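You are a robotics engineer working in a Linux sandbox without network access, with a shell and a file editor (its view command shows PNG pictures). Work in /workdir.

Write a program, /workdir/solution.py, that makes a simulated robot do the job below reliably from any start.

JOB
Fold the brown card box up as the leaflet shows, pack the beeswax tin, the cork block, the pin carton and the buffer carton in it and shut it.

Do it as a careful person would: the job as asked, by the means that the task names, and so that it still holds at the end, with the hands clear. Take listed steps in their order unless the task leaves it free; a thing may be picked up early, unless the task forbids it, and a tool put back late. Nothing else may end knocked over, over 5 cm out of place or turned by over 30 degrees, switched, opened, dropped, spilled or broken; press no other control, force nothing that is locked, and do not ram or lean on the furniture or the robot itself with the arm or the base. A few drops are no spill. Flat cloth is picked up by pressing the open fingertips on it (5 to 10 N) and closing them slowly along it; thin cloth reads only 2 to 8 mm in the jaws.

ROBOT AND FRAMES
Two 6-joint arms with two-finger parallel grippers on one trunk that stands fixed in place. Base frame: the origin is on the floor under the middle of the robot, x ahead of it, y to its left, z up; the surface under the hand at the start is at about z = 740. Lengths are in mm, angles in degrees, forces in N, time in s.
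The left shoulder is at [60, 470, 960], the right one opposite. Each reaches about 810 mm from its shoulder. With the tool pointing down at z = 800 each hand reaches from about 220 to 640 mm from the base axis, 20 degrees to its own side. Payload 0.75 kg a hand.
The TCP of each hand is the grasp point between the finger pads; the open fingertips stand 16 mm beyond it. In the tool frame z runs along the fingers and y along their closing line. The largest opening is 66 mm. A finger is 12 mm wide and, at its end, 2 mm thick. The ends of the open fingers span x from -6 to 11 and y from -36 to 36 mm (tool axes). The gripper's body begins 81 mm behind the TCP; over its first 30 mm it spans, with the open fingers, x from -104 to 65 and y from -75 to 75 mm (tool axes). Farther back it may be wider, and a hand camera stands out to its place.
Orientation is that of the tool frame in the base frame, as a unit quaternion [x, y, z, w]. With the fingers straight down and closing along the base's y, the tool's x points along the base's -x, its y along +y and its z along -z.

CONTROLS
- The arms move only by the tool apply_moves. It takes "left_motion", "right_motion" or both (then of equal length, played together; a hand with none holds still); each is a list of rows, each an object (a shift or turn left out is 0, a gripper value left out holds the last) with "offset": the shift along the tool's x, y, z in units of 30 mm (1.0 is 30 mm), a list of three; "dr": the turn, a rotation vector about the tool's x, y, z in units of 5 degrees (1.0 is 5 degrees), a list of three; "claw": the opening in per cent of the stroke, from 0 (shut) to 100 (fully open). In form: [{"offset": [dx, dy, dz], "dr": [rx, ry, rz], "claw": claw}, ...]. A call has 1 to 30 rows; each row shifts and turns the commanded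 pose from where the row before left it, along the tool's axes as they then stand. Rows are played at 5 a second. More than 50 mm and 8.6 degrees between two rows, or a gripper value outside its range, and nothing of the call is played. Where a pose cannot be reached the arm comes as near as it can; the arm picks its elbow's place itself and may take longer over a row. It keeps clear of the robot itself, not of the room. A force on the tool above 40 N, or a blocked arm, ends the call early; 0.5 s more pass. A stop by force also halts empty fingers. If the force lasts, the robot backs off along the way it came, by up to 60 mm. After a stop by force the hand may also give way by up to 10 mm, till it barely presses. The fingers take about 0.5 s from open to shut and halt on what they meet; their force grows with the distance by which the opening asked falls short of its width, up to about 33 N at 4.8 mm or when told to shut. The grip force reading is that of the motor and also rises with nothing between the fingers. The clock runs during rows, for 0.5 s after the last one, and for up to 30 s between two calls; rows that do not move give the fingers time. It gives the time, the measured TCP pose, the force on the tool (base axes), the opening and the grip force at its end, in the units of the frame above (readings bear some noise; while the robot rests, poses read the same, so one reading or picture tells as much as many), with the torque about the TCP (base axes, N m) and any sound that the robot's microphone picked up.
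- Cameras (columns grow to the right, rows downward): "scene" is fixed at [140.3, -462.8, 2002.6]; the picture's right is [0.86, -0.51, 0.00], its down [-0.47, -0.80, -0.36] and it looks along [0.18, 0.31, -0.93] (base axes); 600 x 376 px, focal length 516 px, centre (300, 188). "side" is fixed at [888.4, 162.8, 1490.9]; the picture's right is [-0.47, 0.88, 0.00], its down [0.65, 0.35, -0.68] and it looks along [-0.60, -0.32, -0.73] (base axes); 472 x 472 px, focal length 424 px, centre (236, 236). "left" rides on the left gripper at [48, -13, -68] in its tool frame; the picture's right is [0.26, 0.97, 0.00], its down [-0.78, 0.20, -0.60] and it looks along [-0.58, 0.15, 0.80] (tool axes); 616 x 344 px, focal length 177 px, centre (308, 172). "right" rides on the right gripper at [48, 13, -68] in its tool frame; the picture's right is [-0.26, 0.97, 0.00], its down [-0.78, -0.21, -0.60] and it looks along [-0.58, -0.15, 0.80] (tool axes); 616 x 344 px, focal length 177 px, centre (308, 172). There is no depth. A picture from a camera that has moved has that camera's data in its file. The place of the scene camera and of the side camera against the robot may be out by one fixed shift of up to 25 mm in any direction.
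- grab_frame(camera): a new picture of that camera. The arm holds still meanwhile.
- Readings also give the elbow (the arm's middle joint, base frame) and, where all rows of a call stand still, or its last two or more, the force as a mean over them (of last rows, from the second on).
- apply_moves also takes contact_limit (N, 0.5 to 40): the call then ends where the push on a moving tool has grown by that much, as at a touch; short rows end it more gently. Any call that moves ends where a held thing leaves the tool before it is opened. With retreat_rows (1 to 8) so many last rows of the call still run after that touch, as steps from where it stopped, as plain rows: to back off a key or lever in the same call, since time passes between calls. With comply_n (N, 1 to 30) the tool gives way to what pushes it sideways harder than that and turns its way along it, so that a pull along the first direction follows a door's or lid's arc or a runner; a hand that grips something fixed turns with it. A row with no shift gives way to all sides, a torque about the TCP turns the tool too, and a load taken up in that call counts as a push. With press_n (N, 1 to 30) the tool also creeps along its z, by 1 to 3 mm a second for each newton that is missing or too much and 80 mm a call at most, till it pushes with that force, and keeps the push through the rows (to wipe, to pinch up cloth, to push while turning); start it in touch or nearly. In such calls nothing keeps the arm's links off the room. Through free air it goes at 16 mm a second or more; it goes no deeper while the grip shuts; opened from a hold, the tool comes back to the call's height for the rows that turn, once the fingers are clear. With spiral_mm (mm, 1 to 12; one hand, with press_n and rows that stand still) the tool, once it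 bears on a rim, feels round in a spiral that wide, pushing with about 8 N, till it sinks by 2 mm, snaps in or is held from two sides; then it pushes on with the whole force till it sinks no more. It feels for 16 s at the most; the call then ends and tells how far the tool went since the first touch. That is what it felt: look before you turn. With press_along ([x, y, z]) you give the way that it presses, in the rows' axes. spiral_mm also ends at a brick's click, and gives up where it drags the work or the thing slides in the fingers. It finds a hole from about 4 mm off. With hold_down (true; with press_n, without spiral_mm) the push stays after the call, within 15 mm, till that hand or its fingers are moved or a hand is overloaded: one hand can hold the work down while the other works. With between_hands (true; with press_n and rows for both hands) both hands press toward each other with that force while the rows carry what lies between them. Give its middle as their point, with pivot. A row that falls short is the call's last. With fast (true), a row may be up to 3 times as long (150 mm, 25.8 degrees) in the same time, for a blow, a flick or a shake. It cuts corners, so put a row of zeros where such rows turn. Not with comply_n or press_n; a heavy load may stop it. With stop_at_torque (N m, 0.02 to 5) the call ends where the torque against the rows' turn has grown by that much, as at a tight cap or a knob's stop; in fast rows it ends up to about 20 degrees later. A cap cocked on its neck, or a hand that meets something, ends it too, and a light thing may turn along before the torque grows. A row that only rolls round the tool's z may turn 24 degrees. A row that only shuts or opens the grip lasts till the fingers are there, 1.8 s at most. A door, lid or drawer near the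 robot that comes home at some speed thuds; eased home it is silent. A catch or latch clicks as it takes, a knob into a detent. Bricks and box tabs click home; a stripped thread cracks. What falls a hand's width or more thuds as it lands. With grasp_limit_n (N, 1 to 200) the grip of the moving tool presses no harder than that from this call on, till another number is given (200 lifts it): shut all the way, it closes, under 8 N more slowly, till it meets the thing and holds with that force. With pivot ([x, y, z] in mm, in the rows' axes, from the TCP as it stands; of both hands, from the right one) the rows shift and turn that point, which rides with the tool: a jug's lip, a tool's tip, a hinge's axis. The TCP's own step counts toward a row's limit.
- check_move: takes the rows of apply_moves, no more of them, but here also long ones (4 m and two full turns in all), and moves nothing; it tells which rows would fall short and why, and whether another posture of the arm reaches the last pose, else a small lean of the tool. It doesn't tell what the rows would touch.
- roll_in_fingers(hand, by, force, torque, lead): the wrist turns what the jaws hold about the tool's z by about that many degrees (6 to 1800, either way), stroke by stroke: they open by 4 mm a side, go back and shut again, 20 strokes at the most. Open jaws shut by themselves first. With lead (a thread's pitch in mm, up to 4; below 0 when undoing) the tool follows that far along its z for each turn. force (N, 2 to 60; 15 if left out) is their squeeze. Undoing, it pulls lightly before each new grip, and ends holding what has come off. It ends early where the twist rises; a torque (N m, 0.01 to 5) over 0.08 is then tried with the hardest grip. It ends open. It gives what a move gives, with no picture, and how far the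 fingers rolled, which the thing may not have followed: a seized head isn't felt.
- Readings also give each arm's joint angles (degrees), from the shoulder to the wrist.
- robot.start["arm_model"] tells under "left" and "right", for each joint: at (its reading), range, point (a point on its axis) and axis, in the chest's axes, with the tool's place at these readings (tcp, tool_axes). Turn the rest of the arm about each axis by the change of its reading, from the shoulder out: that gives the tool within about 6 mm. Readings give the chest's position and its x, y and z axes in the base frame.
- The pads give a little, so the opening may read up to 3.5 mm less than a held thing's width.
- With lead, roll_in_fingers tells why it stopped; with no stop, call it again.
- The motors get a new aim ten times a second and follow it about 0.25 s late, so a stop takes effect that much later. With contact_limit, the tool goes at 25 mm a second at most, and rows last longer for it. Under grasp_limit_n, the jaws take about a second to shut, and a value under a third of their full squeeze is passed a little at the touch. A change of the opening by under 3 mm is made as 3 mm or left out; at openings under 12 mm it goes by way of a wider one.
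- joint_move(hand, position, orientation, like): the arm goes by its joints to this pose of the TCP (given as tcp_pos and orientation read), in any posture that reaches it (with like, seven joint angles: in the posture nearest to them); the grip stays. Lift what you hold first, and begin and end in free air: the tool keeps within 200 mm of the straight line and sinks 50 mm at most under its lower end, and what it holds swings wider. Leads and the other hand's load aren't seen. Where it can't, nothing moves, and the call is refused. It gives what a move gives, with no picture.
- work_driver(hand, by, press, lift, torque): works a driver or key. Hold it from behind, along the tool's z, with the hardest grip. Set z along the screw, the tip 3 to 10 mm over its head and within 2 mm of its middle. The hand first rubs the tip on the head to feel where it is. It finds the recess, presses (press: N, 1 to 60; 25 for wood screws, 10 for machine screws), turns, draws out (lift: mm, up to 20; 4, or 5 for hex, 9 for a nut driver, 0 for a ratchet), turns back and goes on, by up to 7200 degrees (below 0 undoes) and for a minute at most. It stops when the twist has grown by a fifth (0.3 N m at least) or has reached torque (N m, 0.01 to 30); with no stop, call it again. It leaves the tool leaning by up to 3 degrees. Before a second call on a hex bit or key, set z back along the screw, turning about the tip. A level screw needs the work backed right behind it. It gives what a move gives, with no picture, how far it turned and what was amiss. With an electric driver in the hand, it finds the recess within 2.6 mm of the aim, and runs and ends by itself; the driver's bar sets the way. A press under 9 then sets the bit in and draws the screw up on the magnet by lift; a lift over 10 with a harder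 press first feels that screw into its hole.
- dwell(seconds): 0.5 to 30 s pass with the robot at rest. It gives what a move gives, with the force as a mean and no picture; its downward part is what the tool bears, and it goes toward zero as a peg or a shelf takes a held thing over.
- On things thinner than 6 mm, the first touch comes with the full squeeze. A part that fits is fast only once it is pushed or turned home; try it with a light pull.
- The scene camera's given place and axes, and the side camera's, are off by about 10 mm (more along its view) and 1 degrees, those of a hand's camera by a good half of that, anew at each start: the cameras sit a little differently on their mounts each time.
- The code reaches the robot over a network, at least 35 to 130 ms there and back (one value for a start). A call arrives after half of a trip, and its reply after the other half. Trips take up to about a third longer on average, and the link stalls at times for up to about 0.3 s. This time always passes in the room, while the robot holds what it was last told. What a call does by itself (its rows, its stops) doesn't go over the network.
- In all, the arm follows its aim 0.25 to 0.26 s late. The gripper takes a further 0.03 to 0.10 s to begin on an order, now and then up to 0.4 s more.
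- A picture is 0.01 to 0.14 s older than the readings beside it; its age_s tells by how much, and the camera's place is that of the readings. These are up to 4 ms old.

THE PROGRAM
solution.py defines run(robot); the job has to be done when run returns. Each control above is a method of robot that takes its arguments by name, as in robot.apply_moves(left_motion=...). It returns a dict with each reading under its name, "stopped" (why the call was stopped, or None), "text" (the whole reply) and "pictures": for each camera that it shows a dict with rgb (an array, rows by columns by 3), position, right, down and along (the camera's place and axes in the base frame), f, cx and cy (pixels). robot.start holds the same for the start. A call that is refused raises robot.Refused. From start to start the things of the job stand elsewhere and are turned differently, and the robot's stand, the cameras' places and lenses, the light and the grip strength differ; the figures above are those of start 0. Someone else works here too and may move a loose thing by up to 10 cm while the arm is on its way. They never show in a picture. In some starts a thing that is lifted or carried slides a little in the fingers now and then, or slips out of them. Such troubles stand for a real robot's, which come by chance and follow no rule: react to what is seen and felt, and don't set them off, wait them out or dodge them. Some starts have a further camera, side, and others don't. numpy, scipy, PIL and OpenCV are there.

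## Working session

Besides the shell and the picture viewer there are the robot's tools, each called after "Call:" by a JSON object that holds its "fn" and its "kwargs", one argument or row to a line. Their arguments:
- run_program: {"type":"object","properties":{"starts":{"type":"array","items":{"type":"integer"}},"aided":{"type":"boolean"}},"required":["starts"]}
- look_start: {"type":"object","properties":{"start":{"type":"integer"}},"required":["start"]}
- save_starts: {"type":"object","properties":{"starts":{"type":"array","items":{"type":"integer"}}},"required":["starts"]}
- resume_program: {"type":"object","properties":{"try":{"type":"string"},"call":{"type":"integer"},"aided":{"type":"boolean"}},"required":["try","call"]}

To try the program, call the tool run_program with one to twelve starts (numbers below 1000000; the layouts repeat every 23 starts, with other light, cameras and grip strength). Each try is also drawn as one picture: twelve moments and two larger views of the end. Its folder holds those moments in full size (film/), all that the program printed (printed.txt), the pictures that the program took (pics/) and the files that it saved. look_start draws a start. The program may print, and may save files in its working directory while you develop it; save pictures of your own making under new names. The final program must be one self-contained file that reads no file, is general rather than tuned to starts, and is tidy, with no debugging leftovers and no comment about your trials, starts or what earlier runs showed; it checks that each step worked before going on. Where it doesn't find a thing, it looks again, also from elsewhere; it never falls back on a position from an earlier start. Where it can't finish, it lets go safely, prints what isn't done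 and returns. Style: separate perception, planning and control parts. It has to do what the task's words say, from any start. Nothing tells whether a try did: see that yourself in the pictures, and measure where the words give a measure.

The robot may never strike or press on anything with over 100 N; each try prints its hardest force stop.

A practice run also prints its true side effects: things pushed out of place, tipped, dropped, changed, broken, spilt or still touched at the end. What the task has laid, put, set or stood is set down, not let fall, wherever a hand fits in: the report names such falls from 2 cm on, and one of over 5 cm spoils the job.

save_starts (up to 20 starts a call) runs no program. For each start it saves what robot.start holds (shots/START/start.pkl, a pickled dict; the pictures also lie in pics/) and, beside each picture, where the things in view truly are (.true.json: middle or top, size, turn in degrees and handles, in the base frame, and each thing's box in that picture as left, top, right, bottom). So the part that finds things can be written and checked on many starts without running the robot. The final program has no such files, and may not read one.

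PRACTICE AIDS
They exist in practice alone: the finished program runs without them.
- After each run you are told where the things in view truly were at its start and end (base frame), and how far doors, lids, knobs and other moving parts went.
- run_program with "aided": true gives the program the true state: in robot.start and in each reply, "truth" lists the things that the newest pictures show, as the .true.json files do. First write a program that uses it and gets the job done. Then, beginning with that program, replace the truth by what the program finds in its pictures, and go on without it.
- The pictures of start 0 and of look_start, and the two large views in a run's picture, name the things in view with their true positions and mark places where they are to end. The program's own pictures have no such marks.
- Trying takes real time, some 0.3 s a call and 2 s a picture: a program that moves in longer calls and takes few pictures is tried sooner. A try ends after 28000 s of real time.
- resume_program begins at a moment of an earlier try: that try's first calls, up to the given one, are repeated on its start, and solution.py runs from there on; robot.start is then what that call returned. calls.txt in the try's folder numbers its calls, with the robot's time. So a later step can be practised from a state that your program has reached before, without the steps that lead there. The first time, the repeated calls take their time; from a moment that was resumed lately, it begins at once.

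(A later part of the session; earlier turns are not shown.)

```bash
cd /workdir; sed -n 110,135p src/p5_fold.py; cut -c1-170 runs/100_start68/calls.txt | sed -n 1,60p; ls runs/100_start68 runs/100_start68/pics | head -50
```

```text
            spots = [spot(hand, place) for place in (self.eyes.place, *way)]
            return [b.pushing(2 * unit(b.tip - a.tip) - newtons * EZ) for a, b in zip(spots, spots[1:])]

        self.approach(both(lambda h: spot(h, self.eyes.place).moved(75 * EZ)))
        self.rig.place(both(lambda h: spot(h, self.eyes.place).moved(14 * EZ)), within=4)
        self.rig.move(both(lambda h: spot(h, self.eyes.place).pushing(-newtons * EZ)), step=4)
        self.rig.move(both(path), step=10, swing=3)
        self.lift(*HANDS)

    def drag(self, way):
        """Hold the box by its sides and draw it over the table through some places."""
        self.eyes.expect({"box": way[-1]}, {}, drift=(5, 5, 3))
        x, slope = (18, self.angle("back wall")) if self.eyes.belief.root == "lid" else (-20, 0)

        def on_side(hand, place=self.eyes.place):
            point = BACK_HINGE + turn(EY, slope) @ (vec(x, SIGN[hand] * SIDE_Y, 28) - BACK_HINGE)
            return goal_at(place, point, tool(-4, -4 * SIGN[hand], EY))

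        self.approach(both(lambda h: on_side(h).opened(30).moved(85 * EZ)))
        self.pinch(both(on_side), 30, 40 * EZ)
        self.rig.move(both(lambda h: [on_side(h, place) for place in way]), step=10, swing=3)
        self.let_go(HANDS, 26, 70 * EZ)

    def fold_up(self, hand, name, x, peak):
        """Fold a panel that lies on the table up and over, with the outer finger."""
        self.eyes.expect(dict.fromkeys(beyond(name), -15) | {name: 0.58 * peak + 2}, unsure=[name])
1 6.8 s apply_moves
2 8.3 s apply_moves
3 8.3 s grab_frame
4 19.4 s apply_moves
5 20.2 s joint_move
6 21.0 s joint_move
7 21.1 s grab_frame
8 21.2 s grab_frame
9 27.4 s apply_moves
10 27.5 s grab_frame
11 27.6 s grab_frame
12 28.7 s apply_moves
13 30.2 s apply_moves
14 34.1 s apply_moves
15 35.5 s apply_moves
16 39.4 s apply_moves
17 39.5 s grab_frame
18 39.6 s grab_frame
19 45.1 s apply_moves
20 45.1 s grab_frame
21 45.3 s grab_frame
22 46.4 s apply_moves
23 47.8 s apply_moves
24 50.5 s apply_moves
25 51.9 s apply_moves
26 55.8 s apply_moves
27 55.9 s grab_frame
28 56.0 s grab_frame
29 61.4 s apply_moves
30 61.5 s grab_frame
31 61.6 s grab_frame
32 62.8 s apply_moves
33 64.2 s apply_moves
34 66.4 s apply_moves
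35 68.0 s apply_moves
36 71.9 s apply_moves
37 72.0 s grab_frame
38 72.0 s grab_frame
39 77.5 s apply_moves
40 77.6 s grab_frame
41 77.7 s grab_frame
42 78.9 s apply_moves
43 80.3 s apply_moves
44 82.5 s apply_moves
45 84.1 s apply_moves
46 88.0 s apply_moves
47 88.1 s grab_frame
48 88.2 s grab_frame
49 90.3 s apply_moves
50 91.3 s apply_moves
51 92.7 s apply_moves
52 93.7 s apply_moves
runs/100_start68:
calls.txt
film
film.png
pics
printed.txt
solution.py

runs/100_start68/pics:
000_left.json
000_left.png
000_right.json
000_right.png
000_scene.json
000_scene.png
000_side.json
000_side.png
004_scene.json
004_scene.png
009_left.json
009_left.png
010_right.json
010_right.png
013_left.json
013_left.png
014_right.json
014_right.png
022_left.json
022_left.png
023_right.json
023_right.png
026_left.json
026_left.png
027_right.json
027_right.png
035_left.json
035_left.png
036_right.json
036_right.png
039_left.json
039_left.png
040_right.json
040_right.png
047_left.json
047_left.png
048_right.json
048_right.png
051_left.json
051_left.png
052_right.json
```

```bash
cd /workdir; cat R; cat dev.py | head -150
```

```text
#!/bin/bash
# R 'args of develop' : write the dev stub
printf "import sys; sys.path.insert(0,'/workdir')\nfrom dv import *\n$2\ndef run(robot): develop(robot,$1)\n" > /workdir/solution.py
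import numpy as np, json, pickle
from scipy.spatial.transform import Rotation as Rot
np.set_printoptions(precision=1,suppress=True,linewidth=200)
H=('left','right')
def unit(v):
    v=np.asarray(v,float); return v/np.linalg.norm(v)
def frame(z,y):
    z=unit(z); y=np.asarray(y,float); y=unit(y-z*(y@z)); return np.column_stack([np.cross(y,z),y,z])
def rotz(d): return Rot.from_euler('z',d,degrees=True).as_matrix()
def roty(d): return Rot.from_euler('y',d,degrees=True).as_matrix()
def rotx(d): return Rot.from_euler('x',d,degrees=True).as_matrix()
D=frame([0,0,-1],[0,1,0])
SHORT={'left side':'LS','right side':'RS','left front ear':'LFE','right front ear':'RFE','left back ear':'LBE','right back ear':'RBE','front wall':'FW','wall top':'WT','inner wall':'IW','back wall':'BW','lid':'LID','lid flap':'FLAP','left lid wing':'LW','right lid wing':'RW'}
_log=open('log.txt','w')
def print(*a):
    _log.write(' '.join(str(x) for x in a)+'\n'); _log.flush()
class A:
    def __init__(s,robot):
        s.r=robot; s.last=robot.start; s.T={}; s.n=0; s.rec=[]
        s.cmd={h:s.pose(h) for h in H}
        s.upd(s.last)
    def upd(s,r):
        s.now={t['name']:t for t in r.get('truth',[])}
        s.T.update(s.now)
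    def state(s):
        b=s.now.get('brown card box')
        o='box %g,%g,%g y%g t%g '%(*b['centre'],b['yaw']+90,b['tilt']) if b else ''
        return o+' '.join('%s=%g'%(v,s.now['brown card box '+k]['now']) for k,v in SHORT.items() if 'brown card box '+k in s.now and abs(s.now['brown card box '+k]['now'])>0.4)
    def box(s):
        b=s.T['brown card box']; return np.array([b['centre'][0],b['centre'][1],740.]),rotz(b['yaw']+90)
    def pose(s,h):
        return np.array(s.last[h+'_tcp_pos']),Rot.from_quat(s.last[h+'_orientation']).as_matrix()
    def count(s,p0,R0,p1,R1,step,ang):
        return int(max(1,np.ceil(np.linalg.norm(p1-p0)/step),np.ceil(np.degrees(Rot.from_matrix(R0.T@R1).magnitude())/ang)))
    def rows(s,p0,R0,p1,R1,n,claw=None):
        rv=Rot.from_matrix(R0.T@R1).as_rotvec()
        out=[];R=R0
        for i in range(n):
            row={'offset':[float(v) for v in R.T@(p1-p0)/n/30],'dr':[float(v) for v in np.degrees(rv)/n/5]}
            if claw is not None: row['claw']=claw
            out.append(row); R=R@Rot.from_rotvec(rv/n).as_matrix()
        return out
    def go(s,left=None,right=None,step=40,ang=8,tag='',**kw):
        """each target: (tip position, R[, claw]); tip = TCP+16 z"""
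        tg={h:t for h,t in zip(H,(left,right)) if t is not None}
        goal={h:(np.array(t[0],float)-16*t[1][:,2],t[1]) for h,t in tg.items()}
        n=max(s.count(*s.cmd[h],*goal[h],step,ang) for h in tg)
        rows={h:s.rows(*s.cmd[h],*goal[h],n,tg[h][2] if len(tg[h])>2 else None) for h in tg}
        for i in range(0,n,30):
            s.last=s.r.apply_moves(**{h+'_motion':rows[h][i:i+30] for h in tg},**kw); s.n+=1
        s.upd(s.last)
        o='#%d %s t%.1f'%(s.n,tag,s.last['time'])
        for h in tg:
            s.cmd[h]=goal[h]
            q,Q=s.pose(h); p,R=goal[h]
            tip=q+16*Q[:,2]
            o+=' %s tip%s err%s F%s w%.0f'%(h[0],tip,tip-tg[h][0],np.array(s.last[h+'_wrist_force']),s.last[h+'_grip_width'])
            if s.last['stopped']: s.cmd[h]=(q,Q)
        s.rec.append(dict(tag=tag,cmd={h:goal[h] for h in tg},r={k:v for k,v in s.last.items() if k not in('pictures','text')})); pickle.dump((s.r.start['arm_model'],s.rec),open('rec.pkl','wb'))
        extra=[l for l in s.last['text'].split('\n') if not l.startswith(('left','right','time','chest'))]
        print(o,'|',s.state(),s.last['stopped'] or '',*extra)
    def known(s): pass
    def pic(s,*cams):
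        for c in cams:
            r=s.r.grab_frame(camera=c); s.upd(r); s.n+=1
            print('#%d pic'%s.n,c,s.state())
        return r['pictures'][c]
```

```bash
cd /workdir; cat dv.py; ./R "stop=1" >/dev/null; cat P S | head -20
```

```text
"""development harness: logs every call"""
import sys,pickle,os,inspect,glob,traceback,time
sys.path.insert(0,'/workdir/src')
from p8_job import *
np.set_printoptions(precision=1,suppress=True,linewidth=200)
SHORT={'left side':'LS','right side':'RS','left front ear':'LFE','right front ear':'RFE','left back ear':'LBE','right back ear':'RBE','front wall':'FW','wall top':'WT','inner wall':'IW','back wall':'BW','lid':'LID','flap':'FLAP','left wing':'LW','right wing':'RW'}
TN={n:'brown card box '+n.replace(' wing',' lid wing').replace('flap','lid flap') for n in CREASES}
_log=open('log.txt','w')
def log(*a):
    _log.write(' '.join(str(x) for x in a)+'\n'); _log.flush()
def f(v,n=0): return '('+','.join('%.*f'%(n,x) for x in v).replace('-0,','0,')+')'
def trueplace(T):
    b=T.get('brown card box')
    if not b: return None
    if b['tilt']>20 and TN['back wall'] in T:
        t=T[TN['back wall']]; y=-unit(vec(*t['axis'][:2],0)); x=np.cross(y,EZ); return vec(*(vec(*t['pivot'][:2])-61.5*x[:2]),np.degrees(np.arctan2(x[1],x[0])))
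    return vec(*b['centre'][:2],wrap(b['yaw']+90,180))
DROPS={}
class Spy:
    def __init__(s,robot,n0=0):
        s.r=robot; s.start=dict(robot.start); s.Refused=robot.Refused; s.n=n0; s.T={}; s.job=None; s.old={}; s.npic=0
        if 'arm_model' not in s.start: s.start['arm_model']=pickle.load(open('/workdir/shots/0/start.pkl','rb'))['arm_model']
        s.upd(s.start)
    def upd(s,r): s.T.update({t['name']:t for t in r.get('truth',[])})
    def state(s):
        new={}; b=s.T.get('brown card box')
        if b: new['box']='%.0f,%.0f,%.0f'%tuple(trueplace(s.T))+('/t%g'%b['tilt'] if b['tilt'] else '')
        for k,v in SHORT.items():
            if TN[k] in s.T: new[v]=round(s.T[TN[k]]['now'])
        for k in ITEMS:
            if k in s.T: t=s.T[k]; new[k.split()[0]]='%g,%g,%g/y%g'%(*t['centre'],t['yaw'])+('/t%g'%t['tilt'] if t['tilt'] else '')
        ch={k:v for k,v in new.items() if (abs(s.old.get(k,0)-v)>1 if isinstance(v,int) else s.old.get(k)!=v)}
        s.old.update(ch); return ' '.join('%s=%s'%kv for kv in ch.items())
    def __getattr__(s,name):
        fn=getattr(s.r,name)
        def call(**kw):
            fr=[x for x in inspect.stack(0) if re.search('p[4-8]_',x.filename)]; tag='%s:%d'%(fr[0].function[:9],fr[0].lineno) if fr else ''
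            drop=None
            if name=='apply_moves' and fr and fr[0].function=='carry':
                item=fr[0].frame.f_locals['name']; opt=fr[0].frame.f_locals['options']
                if DROPS.get(item) and opt.get('step')==DROPS[item][0][0]: drop=DROPS[item].pop(0)[1]
            try:
                if drop is None: r=fn(**kw)
                else:
                    k=[k for k in kw if k.endswith('motion')][0]; rows=kw[k][:max(1,int(len(kw[k])*drop))]
                    r=fn(**{k:rows}); r=fn(**{k:[{'claw':100}]*3}); r=dict(fn(**{k:[{'claw':0}]})); s.n+=2
                    r['stopped']='the held thing left the tool'; r['text']+='\nstopped in row %d'%len(rows); log('  PRINT DROP',item,drop)
            except s.Refused as e: log('REFUSED',tag,str(e)[:150]); raise
            s.n+=1; s.upd(r); o='#%d %s'%(s.n,tag)
            open('text.txt','a').write('#%d %s\n'%(s.n,r['text']))
            if name=='grab_frame': o+=' pic '+kw['camera']
            else:
                pl=s.job.eyes.place; B=turn(EZ,-pl[2]); c=vec(pl[0],pl[1],740)
                for h in HANDS:
                    if h+'_motion' in kw or kw.get('hand')==h:
                        a=copy.copy(s.job.rig[h]); a.read(r)
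                        o+=' %s%s e%s P%s%s'%(h[0].upper(),f(B@(a.tip-c),1),f(B@(a.tip-a.goal.tip),1),f(B@a.push),'' if a.gap>64.5 or a.gap<.5 else ' w%.1f'%a.gap)
                o+=' '+' '.join(l for l in r['text'].split('\n') if l and not l.startswith(('left_','right_','left joints','right joints','time','chest','stops so','stopped')))[:200]
            log(o,'|',s.state(),(r['stopped'] or '')[:160])
            return r
        return call
def develop(robot,resume=None,upto=None,extra=None,drops={}):
    """resume=(run folder prefix, call number)"""
    DROPS.update(drops); spy=Spy(robot,resume[1] if resume else 0); job=Job(spy); spy.job=job; snaps={}; first=0; fits=[]
    if resume:
        first,arms,eyes,rest,T=pickle.loads(pickle.load(open(glob.glob('/workdir/runs/%s*/snap.pkl'%resume[0])[0],'rb'))[resume[1]])
        job.rig.arms=arms; vars(job.eyes).update(eyes); job.eyes.belief.items=ITEMS; job.packer.stowed=rest.pop('stowed',{}); vars(job).update(rest); spy.T={**T,**spy.T}; job.rig.take(robot.start)
    accept=Lookout.accept; shot=Rig.shot; shots=[]
    def shot2(self,camera):
        x=shot(self,camera); g=x.given; shots.append(dict(n=spy.n,cam=camera,q=x.q,T=dict(spy.T),pic=dict(rgb=g.rgb,position=g.position,right=g.axes[:,0],down=g.axes[:,1],along=g.axes[:,2],f=g.f,cx=g.centre[0]+.5,cy=g.centre[1]+.5))); return x
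    def accept2(self,fit):
        accept(self,fit); b=self.belief; tp=trueplace(spy.T)
        log('  '+{'glance':'gl','survey':'FIT'}.get(sys._getframe(1).f_code.co_name,'fit')+' %.0f %.2f %.0f'%(fit.worth,*fit.match.support()),b.root,f(b['box']),'' if tp is None else 'off'+f(b['box']-tp,1),' '.join('%s=%.0f(%+.0f)'%(v,b[k][0],b[k][0]-spy.T.get(TN[k],{}).get('now',0)) for k,v in SHORT.items() if (abs(b[k][0])>4 or abs(spy.T.get(TN[k],{}).get('now',0))>4) and not (b.latched and k in LATCHED) and not set(ITEMS)&set(fit.match.parts)),
            ' '.join('%s %.2f/%.0f %s'%(k.split()[0],*fit.match.support([k]),f(b[k]-np.r_[spy.T[k]['centre'][:2],b[k][2]-wrap(b[k][2]-spy.T[k]['yaw'],180),spy.T[k]['centre'][2]+9],1)) for k in ITEMS if k in fit.match.parts and k in spy.T))
        fits.append((spy.n,b.shifted()))
    import p8_job; p8_job.print=lambda *a:log('  PRINT',*[str(x)[:150] for x in a])
    Lookout.accept=accept2; Rig.shot=shot2; t0=time.time()
    try:
        for i,step in enumerate(job.steps()):
            if i<first: continue
            snaps[spy.n]=pickle.dumps((i,job.rig.arms,{k:v for k,v in vars(job.eyes).items() if k!='rig'},{k:v for k,v in vars(job).items() if k not in('rig','eyes') and not isinstance(v,Worker)}|{'stowed':job.packer.stowed},spy.T))
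            log('==',i,step.name,'@',spy.n,'t=%.0f real=%.0f'%(job.rig.reading['time'],time.time()-t0),f(job.site) if i==1 else '')
            if upto is not None and i>=upto: break
            try: job.attempt(step)
            except Failed as e:
                if not drops: raise
                log('== FAILED',e)
        else: log('== DONE @',spy.n)
        if extra: extra(job)
    except Failed as e: log('== FAILED',e)
    except Exception: log('== CRASH',traceback.format_exc())
    finally: pickle.dump(snaps,open('snap.pkl','wb')); pickle.dump((shots,fits),open('shots.pkl','wb'))
#!/bin/bash
# P RUN : short packing log
cut -c1-${2:-170} runs/$1*/log.txt | grep -v "get_clear\|let_go\|lift:\|hover:\|hand_shot\|  FIT\|  gl \| pic \|approach\|pinch\|drag" | sed 's/base ([^)]*) off([^)]*)//; s/ P([^)]*)//' | awk '/locate:/{n++;next} {if(n)printf "[%d looks] ",n; n=0; print}'
#!/bin/bash
# summary of all starts of a run
for d in /workdir/runs/$1*; do echo "##### $(basename $d)"; grep -h "${2:-^==\|FIT\|REFUSED\|PRINT\|reach}" $d/log.txt | cut -c1-${3:-220}; done
```

```bash
cd /workdir; ./R "upto=2"; cat solution.py
```

```text
import sys; sys.path.insert(0,'/workdir')
from dv import *

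def run(robot): develop(robot,upto=2)
```

Call:
{"fn": "run_program", "kwargs": {
  "starts": [68,460006],
  "aided": true
}}

```text
start 68: the program ran to its end; ended at 82 s after 47 calls; force stops 0; side effects: none; picture: runs/101_start68/film.png
truly, at the start (base frame, mm): brown card box middle [354.0, 11.0, 741.0], turned -119.0 degrees; beeswax tin middle [325.0, 327.0, 758.0], turned 152.0 degrees; brown card box inside top [355.0, 10.0, 743.0], turned -119.0 degrees; cork block middle [364.0, 400.0, 758.0], turned 160.0 degrees; pin carton middle [386.0, -266.0, 758.0], turned -96.0 degrees; buffer carton middle [303.0, -265.0, 758.0], turned -85.0 degrees; brown card box left front ear middle [342.0, 164.0, 741.0], turned to -0.0 degrees (shut 90.0, open 0.0); brown card box left side middle [416.0, 123.0, 741.0], turned to 0.0 degrees (shut 90.0, open 0.0); brown card box left back ear middle [488.0, 82.0, 741.0], turned to 0.0 degrees (shut 90.0, open 0.0); brown card box front wall middle [281.0, 52.0, 741.0], turned to -0.0 degrees (shut 90.0, open 0.0); brown card box wall top middle [259.0, 64.0, 741.0], turned to -0.0 degrees (shut 90.0, open 0.0); brown card box inner wall middle [238.0, 76.0, 741.0], turned to -0.0 degrees (shut 90.0, open 0.0); finish goods board middle [347.0, 369.0, 744.0], turned 152.0 degrees; brown card box back wall middle [426.0, -30.0, 741.0], turned to -0.0 degrees (shut 90.0, open 0.0); brown card box left lid wing middle [554.0, 34.0, 741.0], turned to 0.0 degrees (shut 90.0, open 0.0); brown card box right side middle [291.0, -101.0, 741.0], turned to 0.0 degrees (shut 90.0, open 0.0)
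truly, at the end (base frame, mm): brown card box middle [348.0, -17.0, 741.0], turned -96.0 degrees; beeswax tin middle [325.0, 327.0, 758.0], turned 152.0 degrees; brown card box inside top [350.0, -17.0, 743.0], turned -96.0 degrees; cork block middle [364.0, 400.0, 758.0], turned 160.0 degrees; pin carton middle [386.0, -266.0, 758.0], turned -96.0 degrees; buffer carton middle [303.0, -265.0, 758.0], turned -85.0 degrees; brown card box left side middle [362.0, 111.0, 742.0], turned to 0.1 degrees (shut 90.0, open 0.0); brown card box right side middle [334.0, -144.0, 742.0], turned to 0.1 degrees (shut 90.0, open 0.0); brown card box right back ear middle [417.0, -152.0, 742.0], turned to 0.1 degrees (shut 90.0, open 0.0); brown card box left front ear middle [277.0, 120.0, 742.0], turned to 0.0 degrees (shut 90.0, open 0.0); brown card box left back ear middle [444.0, 102.0, 742.0], turned to 0.1 degrees (shut 90.0, open 0.0); brown card box right front ear middle [250.0, -135.0, 742.0], turned to 0.0 degrees (shut 90.0, open 0.0); brown card box back wall middle [431.0, -25.0, 741.0], turned to 0.0 degrees (shut 90.0, open 0.0); spare goods board middle [338.0, -265.0, 744.0], turned -91.0 degrees; brown card box right lid wing middle [499.0, -151.0, 742.0], turned to 0.0 degrees (shut 90.0, open 0.0); brown card box front wall middle [265.0, -8.0, 742.0], turned to 0.0 degrees (shut 90.0, open 0.0)
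truly, parts that move: brown card box left front ear turns from 90 (shut) to 0 (open) degrees: -0 at the start, -0 to -0 on the way, 0 at the end; brown card box left side turns from 90 (shut) to 0 (open) degrees: 0 at the start, 0 to 0.1 on the way, 0.1 at the end; brown card box left back ear turns from 90 (shut) to 0 (open) degrees: 0 at the start, 0 to 0.1 on the way, 0.1 at the end; brown card box front wall turns from 90 (shut) to 0 (open) degrees: -0 at the start, -0 to -0 on the way, 0 at the end; brown card box wall top turns from 90 (shut) to 0 (open) degrees: -0 at the start, -0 to -0 on the way, -0 at the end; brown card box inner wall turns from 90 (shut) to 0 (open) degrees: -0 at the start, -0 to -0 on the way, -0 at the end; brown card box back wall turns from 90 (shut) to 0 (open) degrees: -0 at the start, -0 to 0.1 on the way, 0 at the end; brown card box left lid wing turns from 90 (shut) to 0 (open) degrees: 0 at the start, 0 to 0 on the way, 0 at the end

start 460006: the program ran to its end; ended at 51 s after 28 calls; force stops 0; side effects: none; picture: runs/101_start460006/film.png
truly, at the start (base frame, mm): brown card box middle [269.0, -83.0, 741.0], turned -101.0 degrees; beeswax tin middle [417.0, 142.0, 758.0], turned -144.0 degrees; brown card box inside top [271.0, -84.0, 743.0], turned -101.0 degrees; cork block middle [368.0, 209.0, 758.0], turned -136.0 degrees; pin carton middle [347.0, -349.0, 758.0], turned -49.0 degrees; buffer carton middle [290.0, -409.0, 758.0], turned -38.0 degrees; brown card box left back ear middle [374.0, 27.0, 741.0], turned to 0.0 degrees (shut 90.0, open 0.0); brown card box left side middle [293.0, 43.0, 741.0], turned to 0.0 degrees (shut 90.0, open 0.0); brown card box right lid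 wing middle [408.0, -229.0, 741.0], turned to 0.0 degrees (shut 90.0, open 0.0); brown card box left lid wing middle [452.0, 2.0, 741.0], turned to 0.0 degrees (shut 90.0, open 0.0); finish goods board middle [389.0, 181.0, 744.0], turned -144.0 degrees; brown card box left front ear middle [209.0, 58.0, 741.0], turned to -0.0 degrees (shut 90.0, open 0.0); brown card box back wall middle [351.0, -99.0, 741.0], turned to -0.0 degrees (shut 90.0, open 0.0); brown card box right back ear middle [327.0, -224.0, 741.0], turned to 0.0 degrees (shut 90.0, open 0.0); spare goods board middle [314.0, -384.0, 744.0], turned -44.0 degrees; brown card box lid middle [428.0, -113.0, 741.0], turned to -0.0 degrees (shut 90.0, open 0.0)
truly, at the end (base frame, mm): brown card box middle [334.0, -82.0, 741.0], turned -94.0 degrees; beeswax tin middle [417.0, 142.0, 758.0], turned -144.0 degrees; brown card box inside top [336.0, -83.0, 743.0], turned -94.0 degrees; cork block middle [368.0, 209.0, 758.0], turned -136.0 degrees; pin carton middle [347.0, -349.0, 758.0], turned -49.0 degrees; buffer carton middle [290.0, -409.0, 758.0], turned -38.0 degrees; brown card box left side middle [344.0, 45.0, 742.0], turned to 0.2 degrees (shut 90.0, open 0.0); brown card box right side middle [324.0, -210.0, 742.0], turned to 1.0 degrees (shut 90.0, open 0.0); brown card box right back ear middle [407.0, -216.0, 742.0], turned to 1.1 degrees (shut 90.0, open 0.0); brown card box left back ear middle [426.0, 39.0, 742.0], turned to 0.3 degrees (shut 90.0, open 0.0); brown card box back wall middle [417.0, -89.0, 741.0], turned to 0.0 degrees (shut 90.0, open 0.0); brown card box left front ear middle [259.0, 52.0, 742.0], turned to -0.0 degrees (shut 90.0, open 0.0); finish goods board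 middle [389.0, 181.0, 744.0], turned -144.0 degrees; brown card box right lid wing middle [489.0, -212.0, 742.0], turned to 0.2 degrees (shut 90.0, open 0.0); brown card box right front ear middle [239.0, -204.0, 742.0], turned to -0.0 degrees (shut 90.0, open 0.0); brown card box lid middle [495.0, -95.0, 742.0], turned to 0.0 degrees (shut 90.0, open 0.0)
truly, parts that move: brown card box left back ear turns from 90 (shut) to 0 (open) degrees: 0 at the start, 0 to 0.3 on the way, 0.3 at the end; brown card box left side turns from 90 (shut) to 0 (open) degrees: 0 at the start, 0 to 0.2 on the way, 0.2 at the end; brown card box right lid wing turns from 90 (shut) to 0 (open) degrees: 0 at the start, 0 to 0.2 on the way, 0.2 at the end; brown card box left lid wing turns from 90 (shut) to 0 (open) degrees: 0 at the start, 0 to 0.1 on the way, 0.1 at the end; brown card box left front ear turns from 90 (shut) to 0 (open) degrees: -0 at the start, -0 to -0 on the way, -0 at the end; brown card box back wall turns from 90 (shut) to 0 (open) degrees: -0 at the start, -0 to 0.1 on the way, 0 at the end; brown card box right back ear turns from 90 (shut) to 0 (open) degrees: 0 at the start, 0 to 1.1 on the way, 1.1 at the end; brown card box lid turns from 90 (shut) to 0 (open) degrees: -0 at the start, -0 to -0 on the way, 0 at the end
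```

```bash
cd /workdir; for d in runs/101_*; do echo $d; grep -v " pic \|hover\|park" $d/log.txt | cut -c1-200; done; sed -n 1,200p src/p3_control.py
```

```text
runs/101_start460006
== 0 find the blank @ 0 t=0 real=0 
  fit 29 0.73 62 base (270,-74,-12) off(0.8,9.2,-0.7)  
  fit 81 0.65 214 base (267,-84,-12) off(-1.8,-0.6,-0.6)  
== 1 calibrate @ 9 t=22 real=17 (331,-85,-2)
#10 approach:37 L(79.0,89.4,77.2) e(-1.0,1.4,-0.8) P(3,-3,-1) R(79.0,-88.7,77.7) e(-1.0,-0.7,-0.3) P(-2,-1,-1)  |  
  gl 83 0.68 200 base (265,-86,-11) off(-4.4,-3.2,0.1)  
#13 slide:114 L(79.0,89.2,16.4) e(-1.0,1.2,-0.6) P(0,0,-1) R(77.8,-88.7,17.2) e(-2.2,-0.7,0.2) P(-1,0,-2)  |  
#14 slide:115 L(77.3,90.0,3.0) e(-2.7,2.0,0.0) P(6,-6,-13) R(76.9,-92.0,1.1) e(-3.1,-4.0,-1.9) P(6,10,-18)  | box=269,-84,-11 
#15 slide:116 L(130.8,111.8,3.5) e(0.4,-1.2,0.5) P(7,-3,-9) R(161.7,-61.8,1.0) e(4.0,-1.0,-2.0) P(3,4,-7)  | box=334,-83,-4 
#16 lift:33 L(129.4,110.2,89.7) e(-1.0,-2.8,-0.3) P(-1,0,3) R(161.9,-59.7,88.2) e(4.2,1.1,-1.8) P(-1,-1,2)  | box=334,-82,-4 
  FIT 103 0.65 261 base (330,-87,-4) off(-3.8,-4.5,-0.5)  
#20 calibrate:202 L(-1.8,146.7,74.6) e(-0.1,-0.1,-0.4) P(-1,1,-2) R(18.9,-81.0,75.3) e(2.6,1.5,0.3) P(0,2,-1)  |  
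  fit 75 0.63 203 base (329,-87,-5) off(-4.8,-4.6,-0.7)  
#23 calibrate:202 L(-16.6,144.4,75.0) e(-0.3,-1.4,-0.0) P(6,-4,-1) R(3.3,-82.4,74.4) e(0.6,1.1,-0.6) P(4,2,-1)  |  
  fit 90 0.56 296 base (328,-87,-5) off(-5.6,-4.6,-0.9)  
#26 calibrate:202 L(27.8,150.4,74.2) e(-1.0,0.8,-0.8) P(-3,4,2) R(47.6,-81.3,74.9) e(-1.0,-1.8,-0.1) P(-2,-2,2)  |  
  fit 79 0.66 193 base (328,-87,-5) off(-5.6,-4.7,-0.9)  
== 2 fold the left side up @ 28 t=51 real=41 
runs/101_start68
== 0 find the blank @ 0 t=0 real=0 
  fit 40 0.71 87 base (380,7,-31) off(25.9,-3.8,-1.6)  
  fit 79 0.63 239 base (361,12,-30) off(7.2,1.4,-1.4)  
== 1 calibrate @ 8 t=20 real=15 (340,-25,0)
#9 approach:37 L(-6.1,88.6,77.1) e(0.1,0.6,-0.9) P(4,0,-0) R(-6.6,-87.9,76.6) e(-0.4,0.1,-1.4) P(-1,0,-1)  |  
  gl 64 0.63 173 base (359,9,-30) off(4.9,-1.7,-1.0)  
#12 slide:114 L(-6.7,88.8,14.9) e(-0.5,0.8,-2.1) P(0,0,-2) R(-6.2,-88.6,17.0) e(-0.1,-0.6,-0.0) P(0,0,-2)  |  
#13 slide:115 L(-8.7,88.7,1.5) e(-2.5,0.7,-1.5) P(6,-2,-8) R(-5.9,-91.2,3.5) e(0.3,-3.2,0.5) P(0,6,-11)  |  
#14 slide:116 L(-50.5,35.3,1.9) e(-1.9,1.2,-1.1) P(-5,-1,-0) R(42.4,-119.1,3.2) e(3.0,-0.7,0.2) P(2,3,-7)  | box=344,-17,-13 
#15 lift:33 L(-48.2,32.3,92.1) e(0.3,-1.7,2.1) P(-1,1,3) R(40.1,-117.3,91.5) e(0.7,1.2,1.5) P(0,-1,2)  |  
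  FIT 91 0.64 263 base (348,-19,-13) off(3.7,-1.8,-0.4)  
#19 approach:37 L(8.1,88.6,77.8) e(0.8,0.6,-0.2) P(3,-2,-0) R(6.2,-88.4,77.1) e(-1.1,-0.4,-0.9) P(-1,0,-1)  |  
  gl 57 0.64 150 base (348,-20,-13) off(3.6,-2.7,-0.5)  
#22 slide:114 L(5.5,88.8,16.7) e(-1.8,0.8,-0.3) P(-1,-1,-2) R(5.9,-88.7,17.5) e(-1.4,-0.7,0.5) P(-1,-2,-2)  |  
#23 slide:115 L(4.4,89.0,1.4) e(-2.9,1.0,-1.6) P(2,-2,-10) R(5.8,-90.4,3.2) e(-1.5,-2.4,0.2) P(2,8,-18)  |  
#24 slide:116 L(-19.5,82.2,1.9) e(0.1,1.9,-1.1) P(-6,1,-2) R(18.5,-87.6,3.4) e(-2.9,3.2,0.4) P(5,2,-10)  | box=348,-17,-8 
#25 lift:33 L(-19.6,78.2,91.1) e(-0.0,-2.1,1.1) P(0,0,2) R(21.6,-89.1,91.7) e(0.1,1.7,1.7) P(0,-1,2)  | box=349,-17,-7 
  FIT 104 0.64 271 base (352,-19,-8) off(2.9,-1.6,-0.9)  
#29 approach:37 L(4.8,88.5,78.3) e(1.6,0.5,0.3) P(2,-2,-1) R(3.1,-88.4,77.2) e(0.0,-0.4,-0.8) P(-1,0,-1)  |  
  gl 59 0.64 153 base (352,-19,-8) off(2.7,-2.4,-0.9)  
#32 slide:114 L(3.6,89.5,16.7) e(0.5,1.5,-0.3) P(0,1,-1) R(2.5,-88.4,17.5) e(-0.7,-0.4,0.5) P(0,-1,-2)  |  
#33 slide:115 L(0.1,91.1,1.3) e(-3.0,3.1,-1.7) P(3,-5,-14) R(0.8,-90.9,3.2) e(-2.3,-2.9,0.2) P(3,9,-22)  |  
#34 slide:116 L(-19.1,85.1,1.8) e(0.8,4.7,-1.2) P(-6,1,-3) R(1.0,-90.9,3.2) e(-3.4,3.0,0.2) P(3,0,-10)  | box=347,-17,-6 
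#35 lift:33 L(-20.9,78.6,91.3) e(-1.1,-1.8,1.3) P(-1,1,4) R(5.0,-91.7,89.9) e(0.6,2.2,-0.1) P(0,0,2)  | box=348,-17,-6 
  FIT 106 0.64 271 base (351,-18,-6) off(3.0,-1.4,-0.5)  
#39 calibrate:202 L(-24.1,114.9,73.9) e(-0.2,1.9,-1.1) P(-1,0,-1) R(2.0,-116.5,73.3) e(-0.1,-1.0,-1.7) P(-1,0,-2)  |  
  fit 85 0.63 226 base (351,-19,-6) off(2.9,-1.6,-0.5)  
#42 calibrate:202 L(-38.6,110.6,74.3) e(0.1,-0.9,-0.7) P(4,-3,-2) R(-11.6,-116.0,74.4) e(1.2,1.0,-0.6) P(3,3,-2)  |  
  fit 94 0.58 287 base (351,-19,-7) off(2.6,-1.6,-0.5)  
#45 calibrate:202 L(4.7,116.8,73.7) e(-1.5,0.2,-1.3) P(-3,4,2) R(31.5,-111.6,74.8) e(-0.8,0.2,-0.2) P(-1,-4,2)  |  
  fit 75 0.67 182 base (351,-18,-7) off(2.6,-1.3,-0.6)  
== 2 fold the left side up @ 47 t=82 real=64 
from p2_see import *

# ----------------------------------------------------------------------------
# Control
# ----------------------------------------------------------------------------

STIFFNESS = vec(66, 300, 250, 50, 50, 20)                   # N m / rad
FRICTION = np.radians([0.10, 0.10, 0.42, 0.15, 0.24, 0.17])  # lag of a moving joint
SAG = np.radians([0.0, 0.05, 0.45, 0.0, 0.0, 0.0])          # rest beyond the command
FRICTION_BY_REACH = np.radians([0, 1.55, 0, 0, 0, 0]) / 1000  # more of both for each mm
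SAG_BY_REACH = np.radians([0, 2.1, 0, 0, 0, 0]) / 1000
WRIST = 216.0               # behind the fingertips
LONGEST_STRETCH = 590.0     # from the shoulder to the wrist


@dataclass
class Goal:
    """Where the middle between the fingertips is to be, and how it is to push."""
    tip: np.ndarray
    rot: np.ndarray
    gap: float = 0.0
    force: np.ndarray = field(default_factory=lambda: np.zeros(3))

    def moved(self, shift):
        return replace(self, tip=self.tip + shift)

    def pushing(self, force):
        return replace(self, force=force * np.ones(3))

    def opened(self, gap):
        return replace(self, gap=gap)

    def turn_from(self, other):
        return np.degrees(np.linalg.norm(rotvec_of(self.rot @ other.rot.T)))

    def toward(self, other, part):
        swing = rotvec_of(other.rot @ self.rot.T)
        return Goal(self.tip + part * (other.tip - self.tip), spin(part * swing) @ self.rot,
                    self.gap + part * (other.gap - self.gap),
                    self.force + part * (other.force - self.force))


class Arm:
    """One soft arm: turns goals into rows, allowing for sag, friction and give."""

    def __init__(self, hand, reading):
        self.hand = hand
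        self.chain = Chain(reading["arm_model"][hand], np.array(reading["chest position"]))
        self.offsets = np.zeros(6)  # true joint angles less those read
        self.sag = SAG.copy()
        self.slip = np.zeros(6)     # the way each joint last moved, -1 to 1
        self.trail = []             # goals passed since the fingers took hold of something
        self.read(reading)
        self.restart()

    def read(self, reading):
        rot = Rotation.from_quat(reading[self.hand + "_orientation"]).as_matrix()
        tip = np.array(reading[self.hand + "_tcp_pos"]) + TIP * rot[:, 2]
        near = np.radians(np.array(reading[self.hand + "_joint angles"])[JOINTS])
        self.q = self.chain.inverse(tip, rot, near)[0]
        self.tip, self.rot = self.pose(self.q)
        self.gap = reading[self.hand + "_grip_width"]
        self.push = -np.array(reading[self.hand + "_wrist_force"])

    def restart(self):
        """Take the pose as read for the command, as the robot does after a stop."""
        self.command = self.tcp_at(self.q - self.droop(self.q))
        self.adrift = True
        self.aim = self.q.copy()
        self.goal = Goal(self.tip, self.rot, self.gap if self.gap > 3.5 else 0.0)

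    def calibrate(self, offsets):
        self.offsets = offsets
        self.tip, self.rot = self.pose(self.q)
        self.goal = Goal(*self.pose(self.aim), self.goal.gap, self.goal.force)

    def pose(self, q):
        return self.chain.forward(q + self.offsets)[:2]

    def tcp_at(self, q):
        tip, rot, _ = self.chain.forward(q)
        return tip - TIP * rot[:, 2], rot

    def joints_for(self, goal, near=None):
        solve = self.chain.posture if near is None else partial(self.chain.inverse, q=near + self.offsets)
        q, miss = solve(goal.tip, goal.rot)
        if miss > 3:
            raise Failed(f"the {self.hand} hand cannot reach {np.round(goal.tip)}")
        return q - self.offsets

    def glide(self, *goals, straight=False):
        """Goals through the given ones, with even turns of the joints or with the tip going straight."""
        path, q, last = [], self.aim, self.goal
        for goal in goals:
            end = self.joints_for(goal)
            count = int(np.degrees(np.abs(end - q).max()) / 6) + 1
            for part in np.arange(1, count + 1) / count:
                (tip, rot), direct = self.pose(q + part * (end - q)), last.toward(goal, part)
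                path.append(Goal(direct.tip if straight else tip, rot, direct.gap))
            q, last = end, goal
        return path

    def strain(self, goal):
        """How awkward a pose is: 0 if easy, and over 1 near the end of the arm's reach or of a joint."""
        q, miss = self.chain.posture(goal.tip, goal.rot)
        margin = np.degrees(np.minimum(q - self.chain.limits[:, 0], self.chain.limits[:, 1] - q).min())
        stretch = np.linalg.norm(goal.tip - WRIST * goal.rot[:, 2] - self.chain.points[1])
        return miss + max(20 - margin, 0) / 12 + max(stretch - LONGEST_STRETCH + 40, 0) / 40

    def wrist_bend(self, goal):
        """How far the wrist stays from straight, where it would have to spin, as the hand rises from a pose."""
        roll, bend = self.chain.posture(goal.tip, goal.rot)[0][3:5]
        return np.degrees(np.hypot(max(bend * np.cos(roll), 0), bend * np.sin(roll)))

    def first_easy(self, goals):
        """The first of some goals that is within safe reach, or else the last."""
        return next((goal for goal in goals if self.strain(goal) < 2.4), goals[-1])

    def steps(self, goal, step, swing):
        return int(np.ceil(max(np.linalg.norm(goal.tip - self.goal.tip) / step, goal.turn_from(self.goal) / swing,
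                               np.linalg.norm(goal.force - self.goal.force) / 6, 1e-3)))

    def command_for(self, goal):
        """Command that brings the arm on to a goal close to the last one."""
        q = self.joints_for(goal, self.aim)
        lever = self.chain.forward(q)[2][:3].T / 1000 / STIFFNESS[:, None]
        motion = q - self.aim + 0.3 * lever @ (goal.force - self.goal.force)
        self.slip = np.clip(self.slip + motion / np.radians(0.08), -1, 1)
        self.aim, self.goal = q, goal
        lag = (FRICTION + self.reach(q) * FRICTION_BY_REACH) * self.slip
        return self.tcp_at(q - self.droop(q) + lag + lever @ goal.force)

    def reach(self, q):
        """Lever of the gripper's weight about the shoulder."""
        _, rot, jac = self.chain.forward(q)
        return abs(jac[2, 1] - np.cross(jac[3:, 1], 130 * rot[:, 2])[2])

    def droop(self, q):
        return self.sag + self.reach(q) * SAG_BY_REACH

    def way_to(self, command):
        """Shift and turn, in the units of a row, from the last command to this one."""
        position, rot = self.command
        return (rot.T @ (command[0] - position) / 30,
                np.degrees(rotvec_of(rot.T @ command[1])) / 5)

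    def row(self, command, part, gap):
        """A row that goes the given part of the way to a command."""
        offset, swing = (np.round(part * v, 2) for v in self.way_to(command))
        position, rot = self.command
        self.command = position + rot @ offset * 30, rot @ spin(np.radians(swing * 5))
        return {"offset": offset.tolist(), "dr": swing.tolist(),
                "claw": float(np.clip(100 * gap / STROKE, 0, 100))}

    def learn_sag(self, again):
        """In free air, what is left of the miss is sag. A joint that has gone too far stays put, so it tells once."""
        miss = self.q - self.aim
        self.sag += 0.6 * miss * (miss * self.slip < 0 if again else 1)


class Rig:
    """Both arms and the cameras. Paths are goals, or lists of them, by hand."""

    def __init__(self, robot):
        self.robot = robot
        self.reading = robot.start
        self.arms = {hand: Arm(hand, robot.start) for hand in HANDS}
        self.clicks = 0

    def __getitem__(self, hand):
        return self.arms[hand]

    def take(self, reading):
        self.reading = reading
        self.clicks += sum(line.count("click") for line in reading["text"].split("\n") if "heard" in line)
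        for arm in self.arms.values():
            arm.read(reading)

    def shot(self, camera):
        picture = self.robot.grab_frame(camera=camera)["pictures"][camera]
        if camera in HANDS:
            return Shot(camera, picture, self[camera].chain, self[camera].q)
        return Shot(camera, picture)

    def wait(self, seconds):
        self.take(self.robot.dwell(seconds=seconds))

    def anchor(self, hand):
        """In free air, make the robot's command a known one again."""
        arm = self[hand]
        command = arm.tcp_at(arm.aim - arm.droop(arm.aim) + arm.sag - SAG)
        try:
            self.take(self.robot.joint_move(
                hand=hand, position=command[0].tolist(),
                orientation=Rotation.from_matrix(command[1]).as_quat().tolist(),
                like=np.insert(np.degrees(arm.aim), 2, 0.0).tolist()))
        except self.robot.Refused:
            return
        arm.command, arm.sag, arm.adrift = command, SAG.copy(), False
```

```bash
cd /workdir; sed -n 8,40p runs/100_start460006/calls.txt | tr '\n' ';'; echo; tail -32 runs/100_start4601/calls.txt | tr '\n' ';'; ls runs/100_start4601/pics/*.png | tail -12 | xargs -n1 basename | tr '\n' ' '; sed -n 200,270p src/p3_control.py; grep -n "def set_on_base" -A28 src/p5_fold.py
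```

```text
8 22.5 s grab_frame;9 22.5 s grab_frame;10 27.1 s apply_moves;11 27.2 s grab_frame;12 27.2 s grab_frame;13 28.4 s apply_moves;14 29.7 s apply_moves;15 30.7 s apply_moves;16 32.2 s apply_moves;17 33.6 s apply_moves;18 35.4 s apply_moves;19 36.7 s apply_moves;20 40.9 s apply_moves;21 41.7 s joint_move;22 42.5 s joint_move;23 42.5 s grab_frame;24 42.6 s grab_frame;25 47.2 s apply_moves;26 47.3 s grab_frame;27 47.3 s grab_frame;28 48.4 s apply_moves;29 49.8 s apply_moves;30 53.2 s apply_moves;31 54.7 s apply_moves;32 58.3 s apply_moves;33 58.4 s grab_frame;34 58.5 s grab_frame;35 62.8 s apply_moves;36 62.8 s grab_frame;37 62.9 s grab_frame;38 65.5 s apply_moves;39 65.5 s grab_frame;40 65.6 s grab_frame;
264 795.4 s apply_moves;265 797.6 s apply_moves;266 799.7 s apply_moves;267 803.3 s apply_moves;268 833.9 s dwell;269 835.6 s apply_moves;270 837.4 s apply_moves;271 843.2 s apply_moves;272 843.3 s grab_frame;273 843.3 s grab_frame;274 848.8 s apply_moves;275 848.9 s grab_frame;276 849.0 s grab_frame;277 850.1 s apply_moves;278 851.2 s apply_moves;279 852.8 s apply_moves;280 855.0 s apply_moves;281 856.9 s apply_moves;282 861.1 s apply_moves;283 861.2 s grab_frame;284 861.3 s grab_frame;285 880.2 s apply_moves;286 881.2 s apply_moves;287 881.2 s grab_frame;288 892.9 s apply_moves;289 893.8 s apply_moves;290 893.9 s grab_frame;291 894.0 s grab_frame;292 895.7 s apply_moves;293 896.6 s apply_moves;294 898.0 s apply_moves;295 898.9 s apply_moves;290_right.png 292_left.png 293_right.png 310_left.png 311_right.png 313_left.png 314_right.png 321_left.png 322_right.png 326_scene.png 329_left.png 330_right.png 
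    def move(self, paths, step=35.0, swing=6.5, rest=0, carrying=False, **options):
        """Play paths in rows of at most so many mm and degrees, and rest for some rows."""
        paths = {h: p if isinstance(p, list) else [p] for h, p in paths.items()}
        stages = [{hand: path[min(i, len(path) - 1)] for hand, path in paths.items()}
                  for i in range(max(map(len, paths.values())))]
        for _ in range(5):
            held = {hand: arm.goal for hand, arm in self.arms.items() if arm.goal.force.any()}
            left, why = self.play(stages, step, swing, rest, options)
            for hand in paths:
                if self[hand].trail:
                    self[hand].trail += [stage[hand] for stage in stages[:len(stages) - len(left)]]
            if not left:
                return
            if carrying or "left the tool" not in why:
                break
            stages = [{**held, **stage} for stage in left]
        raise Failed(why)

    def play(self, stages, step, swing, rest, options):
        """Gives the stages that a stop has left unplayed, and its reason."""
        rows, stage_of_row = {hand: [] for hand in stages[0]}, []
        arms = {hand: copy.copy(self[hand]) for hand in rows}
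        for i, ends in enumerate(stages + rest * stages[-1:]):
            starts = {hand: arms[hand].goal for hand in ends}
            count = max(arms[hand].steps(end, step, swing) for hand, end in ends.items())
            for k in range(1, count + 1):
                added = add_rows(rows, arms, {h: starts[h].toward(ends[h], k / count) for h in ends})
                stage_of_row += added * [min(i, len(stages) - 1)]
        for hand, arm in arms.items():
            vars(self[hand]).update(vars(arm))
        for i in range(0, len(stage_of_row), 30):
            self.take(self.robot.apply_moves(**{hand + "_motion": rows[hand][i:i + 30] for hand in rows}, **options))
            text = self.reading["text"]
            if self.reading["stopped"] or "out of reach" in text:
                for arm in self.arms.values():
                    arm.restart()
                row = re.search(r"row (\d+)", text)
                return (stages[stage_of_row[i + (int(row[1]) - 1 if row else 0)]:],
                        self.reading["stopped"] or "a pose was out of reach")
        return [], None

    def place(self, paths, within=2.5, **options):
        """Move through free air and settle on the last goal."""
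        self.move(paths, **options)
        for tries in range(3):
            for hand in paths:
                self[hand].learn_sag(again=tries > 0)
            paths = {h: self[h].goal for h in paths if np.linalg.norm(self[h].tip - self[h].goal.tip) > within}
            if tries == 2 or not paths:
                break
            self.move(paths, **options)

    def travel(self, goals, straight=False, **options):
        """Glide through free air; a hand's goal may be a list of goals to pass."""
        self.place({hand: self[hand].glide(*(goal if isinstance(goal, list) else [goal]), straight=straight)
                    for hand, goal in goals.items()}, **{"within": 8.0, **options})


def add_rows(rows, arms, goals):
    """Add as many rows as it takes to command the goals."""
    ends = {hand: arms[hand].command_for(goal) for hand, goal in goals.items()}
    longest = max(np.linalg.norm(v) for hand in goals for v in arms[hand].way_to(ends[hand]))
    count = int(longest / 1.6) + 1
    for left in range(count, 0, -1):
        for hand, end in ends.items():
            rows[hand].append(arms[hand].row(end, 1 / left, goals[hand].gap))
    return count
317:    def set_on_base(self):
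318-        """Press the tray down on its base, so that the lid rises off the table."""
319-        self.eyes.expect({"root": "base"}, {}, drift=(8, 8, 4))
320-        hand = "left" if self.eyes.place[1] > 0 else "right"
321-        s, start = SIGN[hand], self.angle("back wall")
322-
323-        def at(slope, off, push=0):
324-            point = BACK_HINGE + s * 30 * EY + 62 * ray(180 - slope) + off * ray(90 - slope)
325-            return self.goal(point, tool(-18 - slope / 3, -15 * s, EY), force=-push * EZ)
326-
327-        self.approach({hand: at(start, 20).moved(90 * ray(55))})
328-        self.rig.move({hand: at(start, 12)})
329-        self.rig.move({hand: [at(a, 1.5) for a in sweep(start, 0, 5)] + [at(0, 1.5, 4)]}, step=5)
330-        self.lift(hand)
331-
332-    def fold_flap(self):
333-        """Raise the lid till its flap can be pinched, and turn the flap in."""
334-        self.eyes.expect({"flap": 62}, unsure=["flap"])
335-        rig, s, start = self.rig, SIGN[LEADING], self.angle("back wall")
336-        hinge, peak = BACK_HINGE + s * 50 * EY, 106
337-
338-        def along_flap(slope):
339-            return turn(EY, 90 - slope) @ tool(0, -15 * s, s * EX)
340-
341-        def behind(slope, radius, off, gap=STROKE):
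342-            point = hinge + radius * ray(slope) + off * ray(slope - 90)
343-            return self.goal(point, along_flap(table(slope, [(start, 90), (72, 73)])), gap, finger=EX)
344-
345-        def holding(slope, flap):
```

```bash
cd /workdir; python3 - <<'E'
import cv2,numpy as np
d='runs/100_start4601/pics/'
r=lambda n:cv2.imread(d+n+'.png')
im=np.vstack([np.hstack([r('310_left'),r('311_right')]),np.hstack([r('321_left'),r('322_right')]),np.hstack([r('329_left'),r('330_right')])])
cv2.imwrite('v/a.png',im)
E
grep -n "GOOD_FIT" src/*.py | cut -c1-150; cat pv.py | head -60
```

```text
src/p2_see.py:8:GOOD_FIT, GOOD_ITEM_FIT, CLEAR_ITEM_FIT = 0.45, 0.48, 0.57
src/p4_plan.py:143:        if fit.match.support()[0] < GOOD_FIT - 0.05 * bool(outcomes):
src/p4_plan.py:159:        if fit.match.support()[0] < GOOD_FIT:
src/p4_plan.py:174:        if fit.match.support()[0] < GOOD_FIT:
src/p4_plan.py:179:        if fit.match.support()[0] < GOOD_FIT - 0.04:
src/p4_plan.py:208:            if fit.match.support()[0] >= GOOD_FIT:
src/p4_plan.py:246:        if fit.match.support(list(PANELS))[0] < GOOD_FIT - 0.07:
src/p4_plan.py:248:        shows = fit.match.support([name])[0] > GOOD_FIT - 0.05
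"""offline perception helpers"""
import sys,glob,pickle,time
sys.path.insert(0,'/workdir/src')
from p2_see import *
np.set_printoptions(precision=1,suppress=True,linewidth=200)
TN={n:'brown card box '+n.replace(' wing',' lid wing').replace('flap','lid flap') for n in CREASES}
def truebox(T):
    b=T['brown card box']; ang={n:T.get(TN[n],{}).get('now',0.) for n in CREASES}
    if b['tilt']>20:
        t=T['brown card box back wall']; y=-unit(vec(*t['axis'][:2],0)); x=np.cross(y,EZ)
        return Box(vec(*t['pivot'][:2],740)-61.5*x,np.degrees(np.arctan2(x[1],x[0])),ang,'lid')
    return Box(vec(*b['centre'][:2],740),b['yaw']+90,ang)
def tippose(p):
    h=p['cam']; R=Rotation.from_quat(p['reading'][h+'_orientation']).as_matrix(); return np.array(p['reading'][h+'_tcp_pos'])+16*R[:,2],R
def draw(match,txt='',sc=1):
    ims=[]
    for view,edges in match.scenes:
        im=cv2.resize(view.rgb[...,::-1],None,fx=sc,fy=sc,interpolation=cv2.INTER_CUBIC)
        px=view.project(edges.points); ch=((px>-2)&(px<view.size+2)).all(1)&(view.local(edges.points)[:,2]>25); ch[0]=True
        _,_,_,st,seen=profiles(view,edges,4); e=edges.take(ch)
        for p,a,s,ok,c in zip(e.points,e.along,st[:,3:5].max(1),seen[:,4],e.kinds):
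            if ok: cv2.line(im,*[tuple(int(x) for x in (view.project(p+k*a*.25)+.5)*sc*16-8) for k in(1,-1)],[(255,0,0),(0,130,0),(255,255,0)][c] if s>0.4 else (0,0,255) if c<2 else (255,0,255),1,cv2.LINE_AA,4)
        cv2.putText(im,txt,(3,14),0,0.45,(0,0,0),3); cv2.putText(im,txt,(3,14),0,0.45,(255,255,255),1); ims.append(im)
    return ims
_m=pickle.load(open('/workdir/shots/0/start.pkl','rb'))
CH={h:Chain(_m['arm_model'][h],np.array(_m['chest position'])) for h in HANDS}
def mkshot(p):
    h=p['cam']
    if h not in HANDS: return Shot(h,p['pic'])
    tip,R=tippose(p); return Shot(h,p['pic'],CH[h],CH[h].inverse(tip,R,np.radians(np.array(p['reading'][h+'_joint angles'])[JOINTS]))[0])
def mont(ims,cols,name='v/a.png'):
    h=max(i.shape[0] for i in ims); w=max(i.shape[1] for i in ims)
    ims=[cv2.copyMakeBorder(i,0,h-i.shape[0],0,w-i.shape[1],0) for i in ims]
    while len(ims)%cols: ims.append(np.zeros_like(ims[0]))
    cv2.imwrite(name,np.vstack([np.hstack(ims[i:i+cols]) for i in range(0,len(ims),cols)]))
import json
def shot(s):
    S=pickle.load(open('shots/%d/start.pkl'%s,'rb')); T={}
    for f in glob.glob('shots/%d/pics/*.true.json'%s):
        j=json.load(open(f)); j=j if isinstance(j,list) else j.get('things',j)
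        for t in j: T[t['name']]=t
    return S,T
def load(run):
    shots,fits=pickle.load(open(glob.glob('/workdir/runs/%s*/shots.pkl'%run)[0],'rb'))
    for _,b in fits: vars(b).setdefault("items",ITEMS)
    return {s['n']:s for s in shots},fits
def sh(s): return Shot(s['cam'],s['pic'],CH.get(s['cam']),s['q'])
def matchof(b,shots,things,reach=4): return Match([s.scene(b,things) for s in shots],reach)
```

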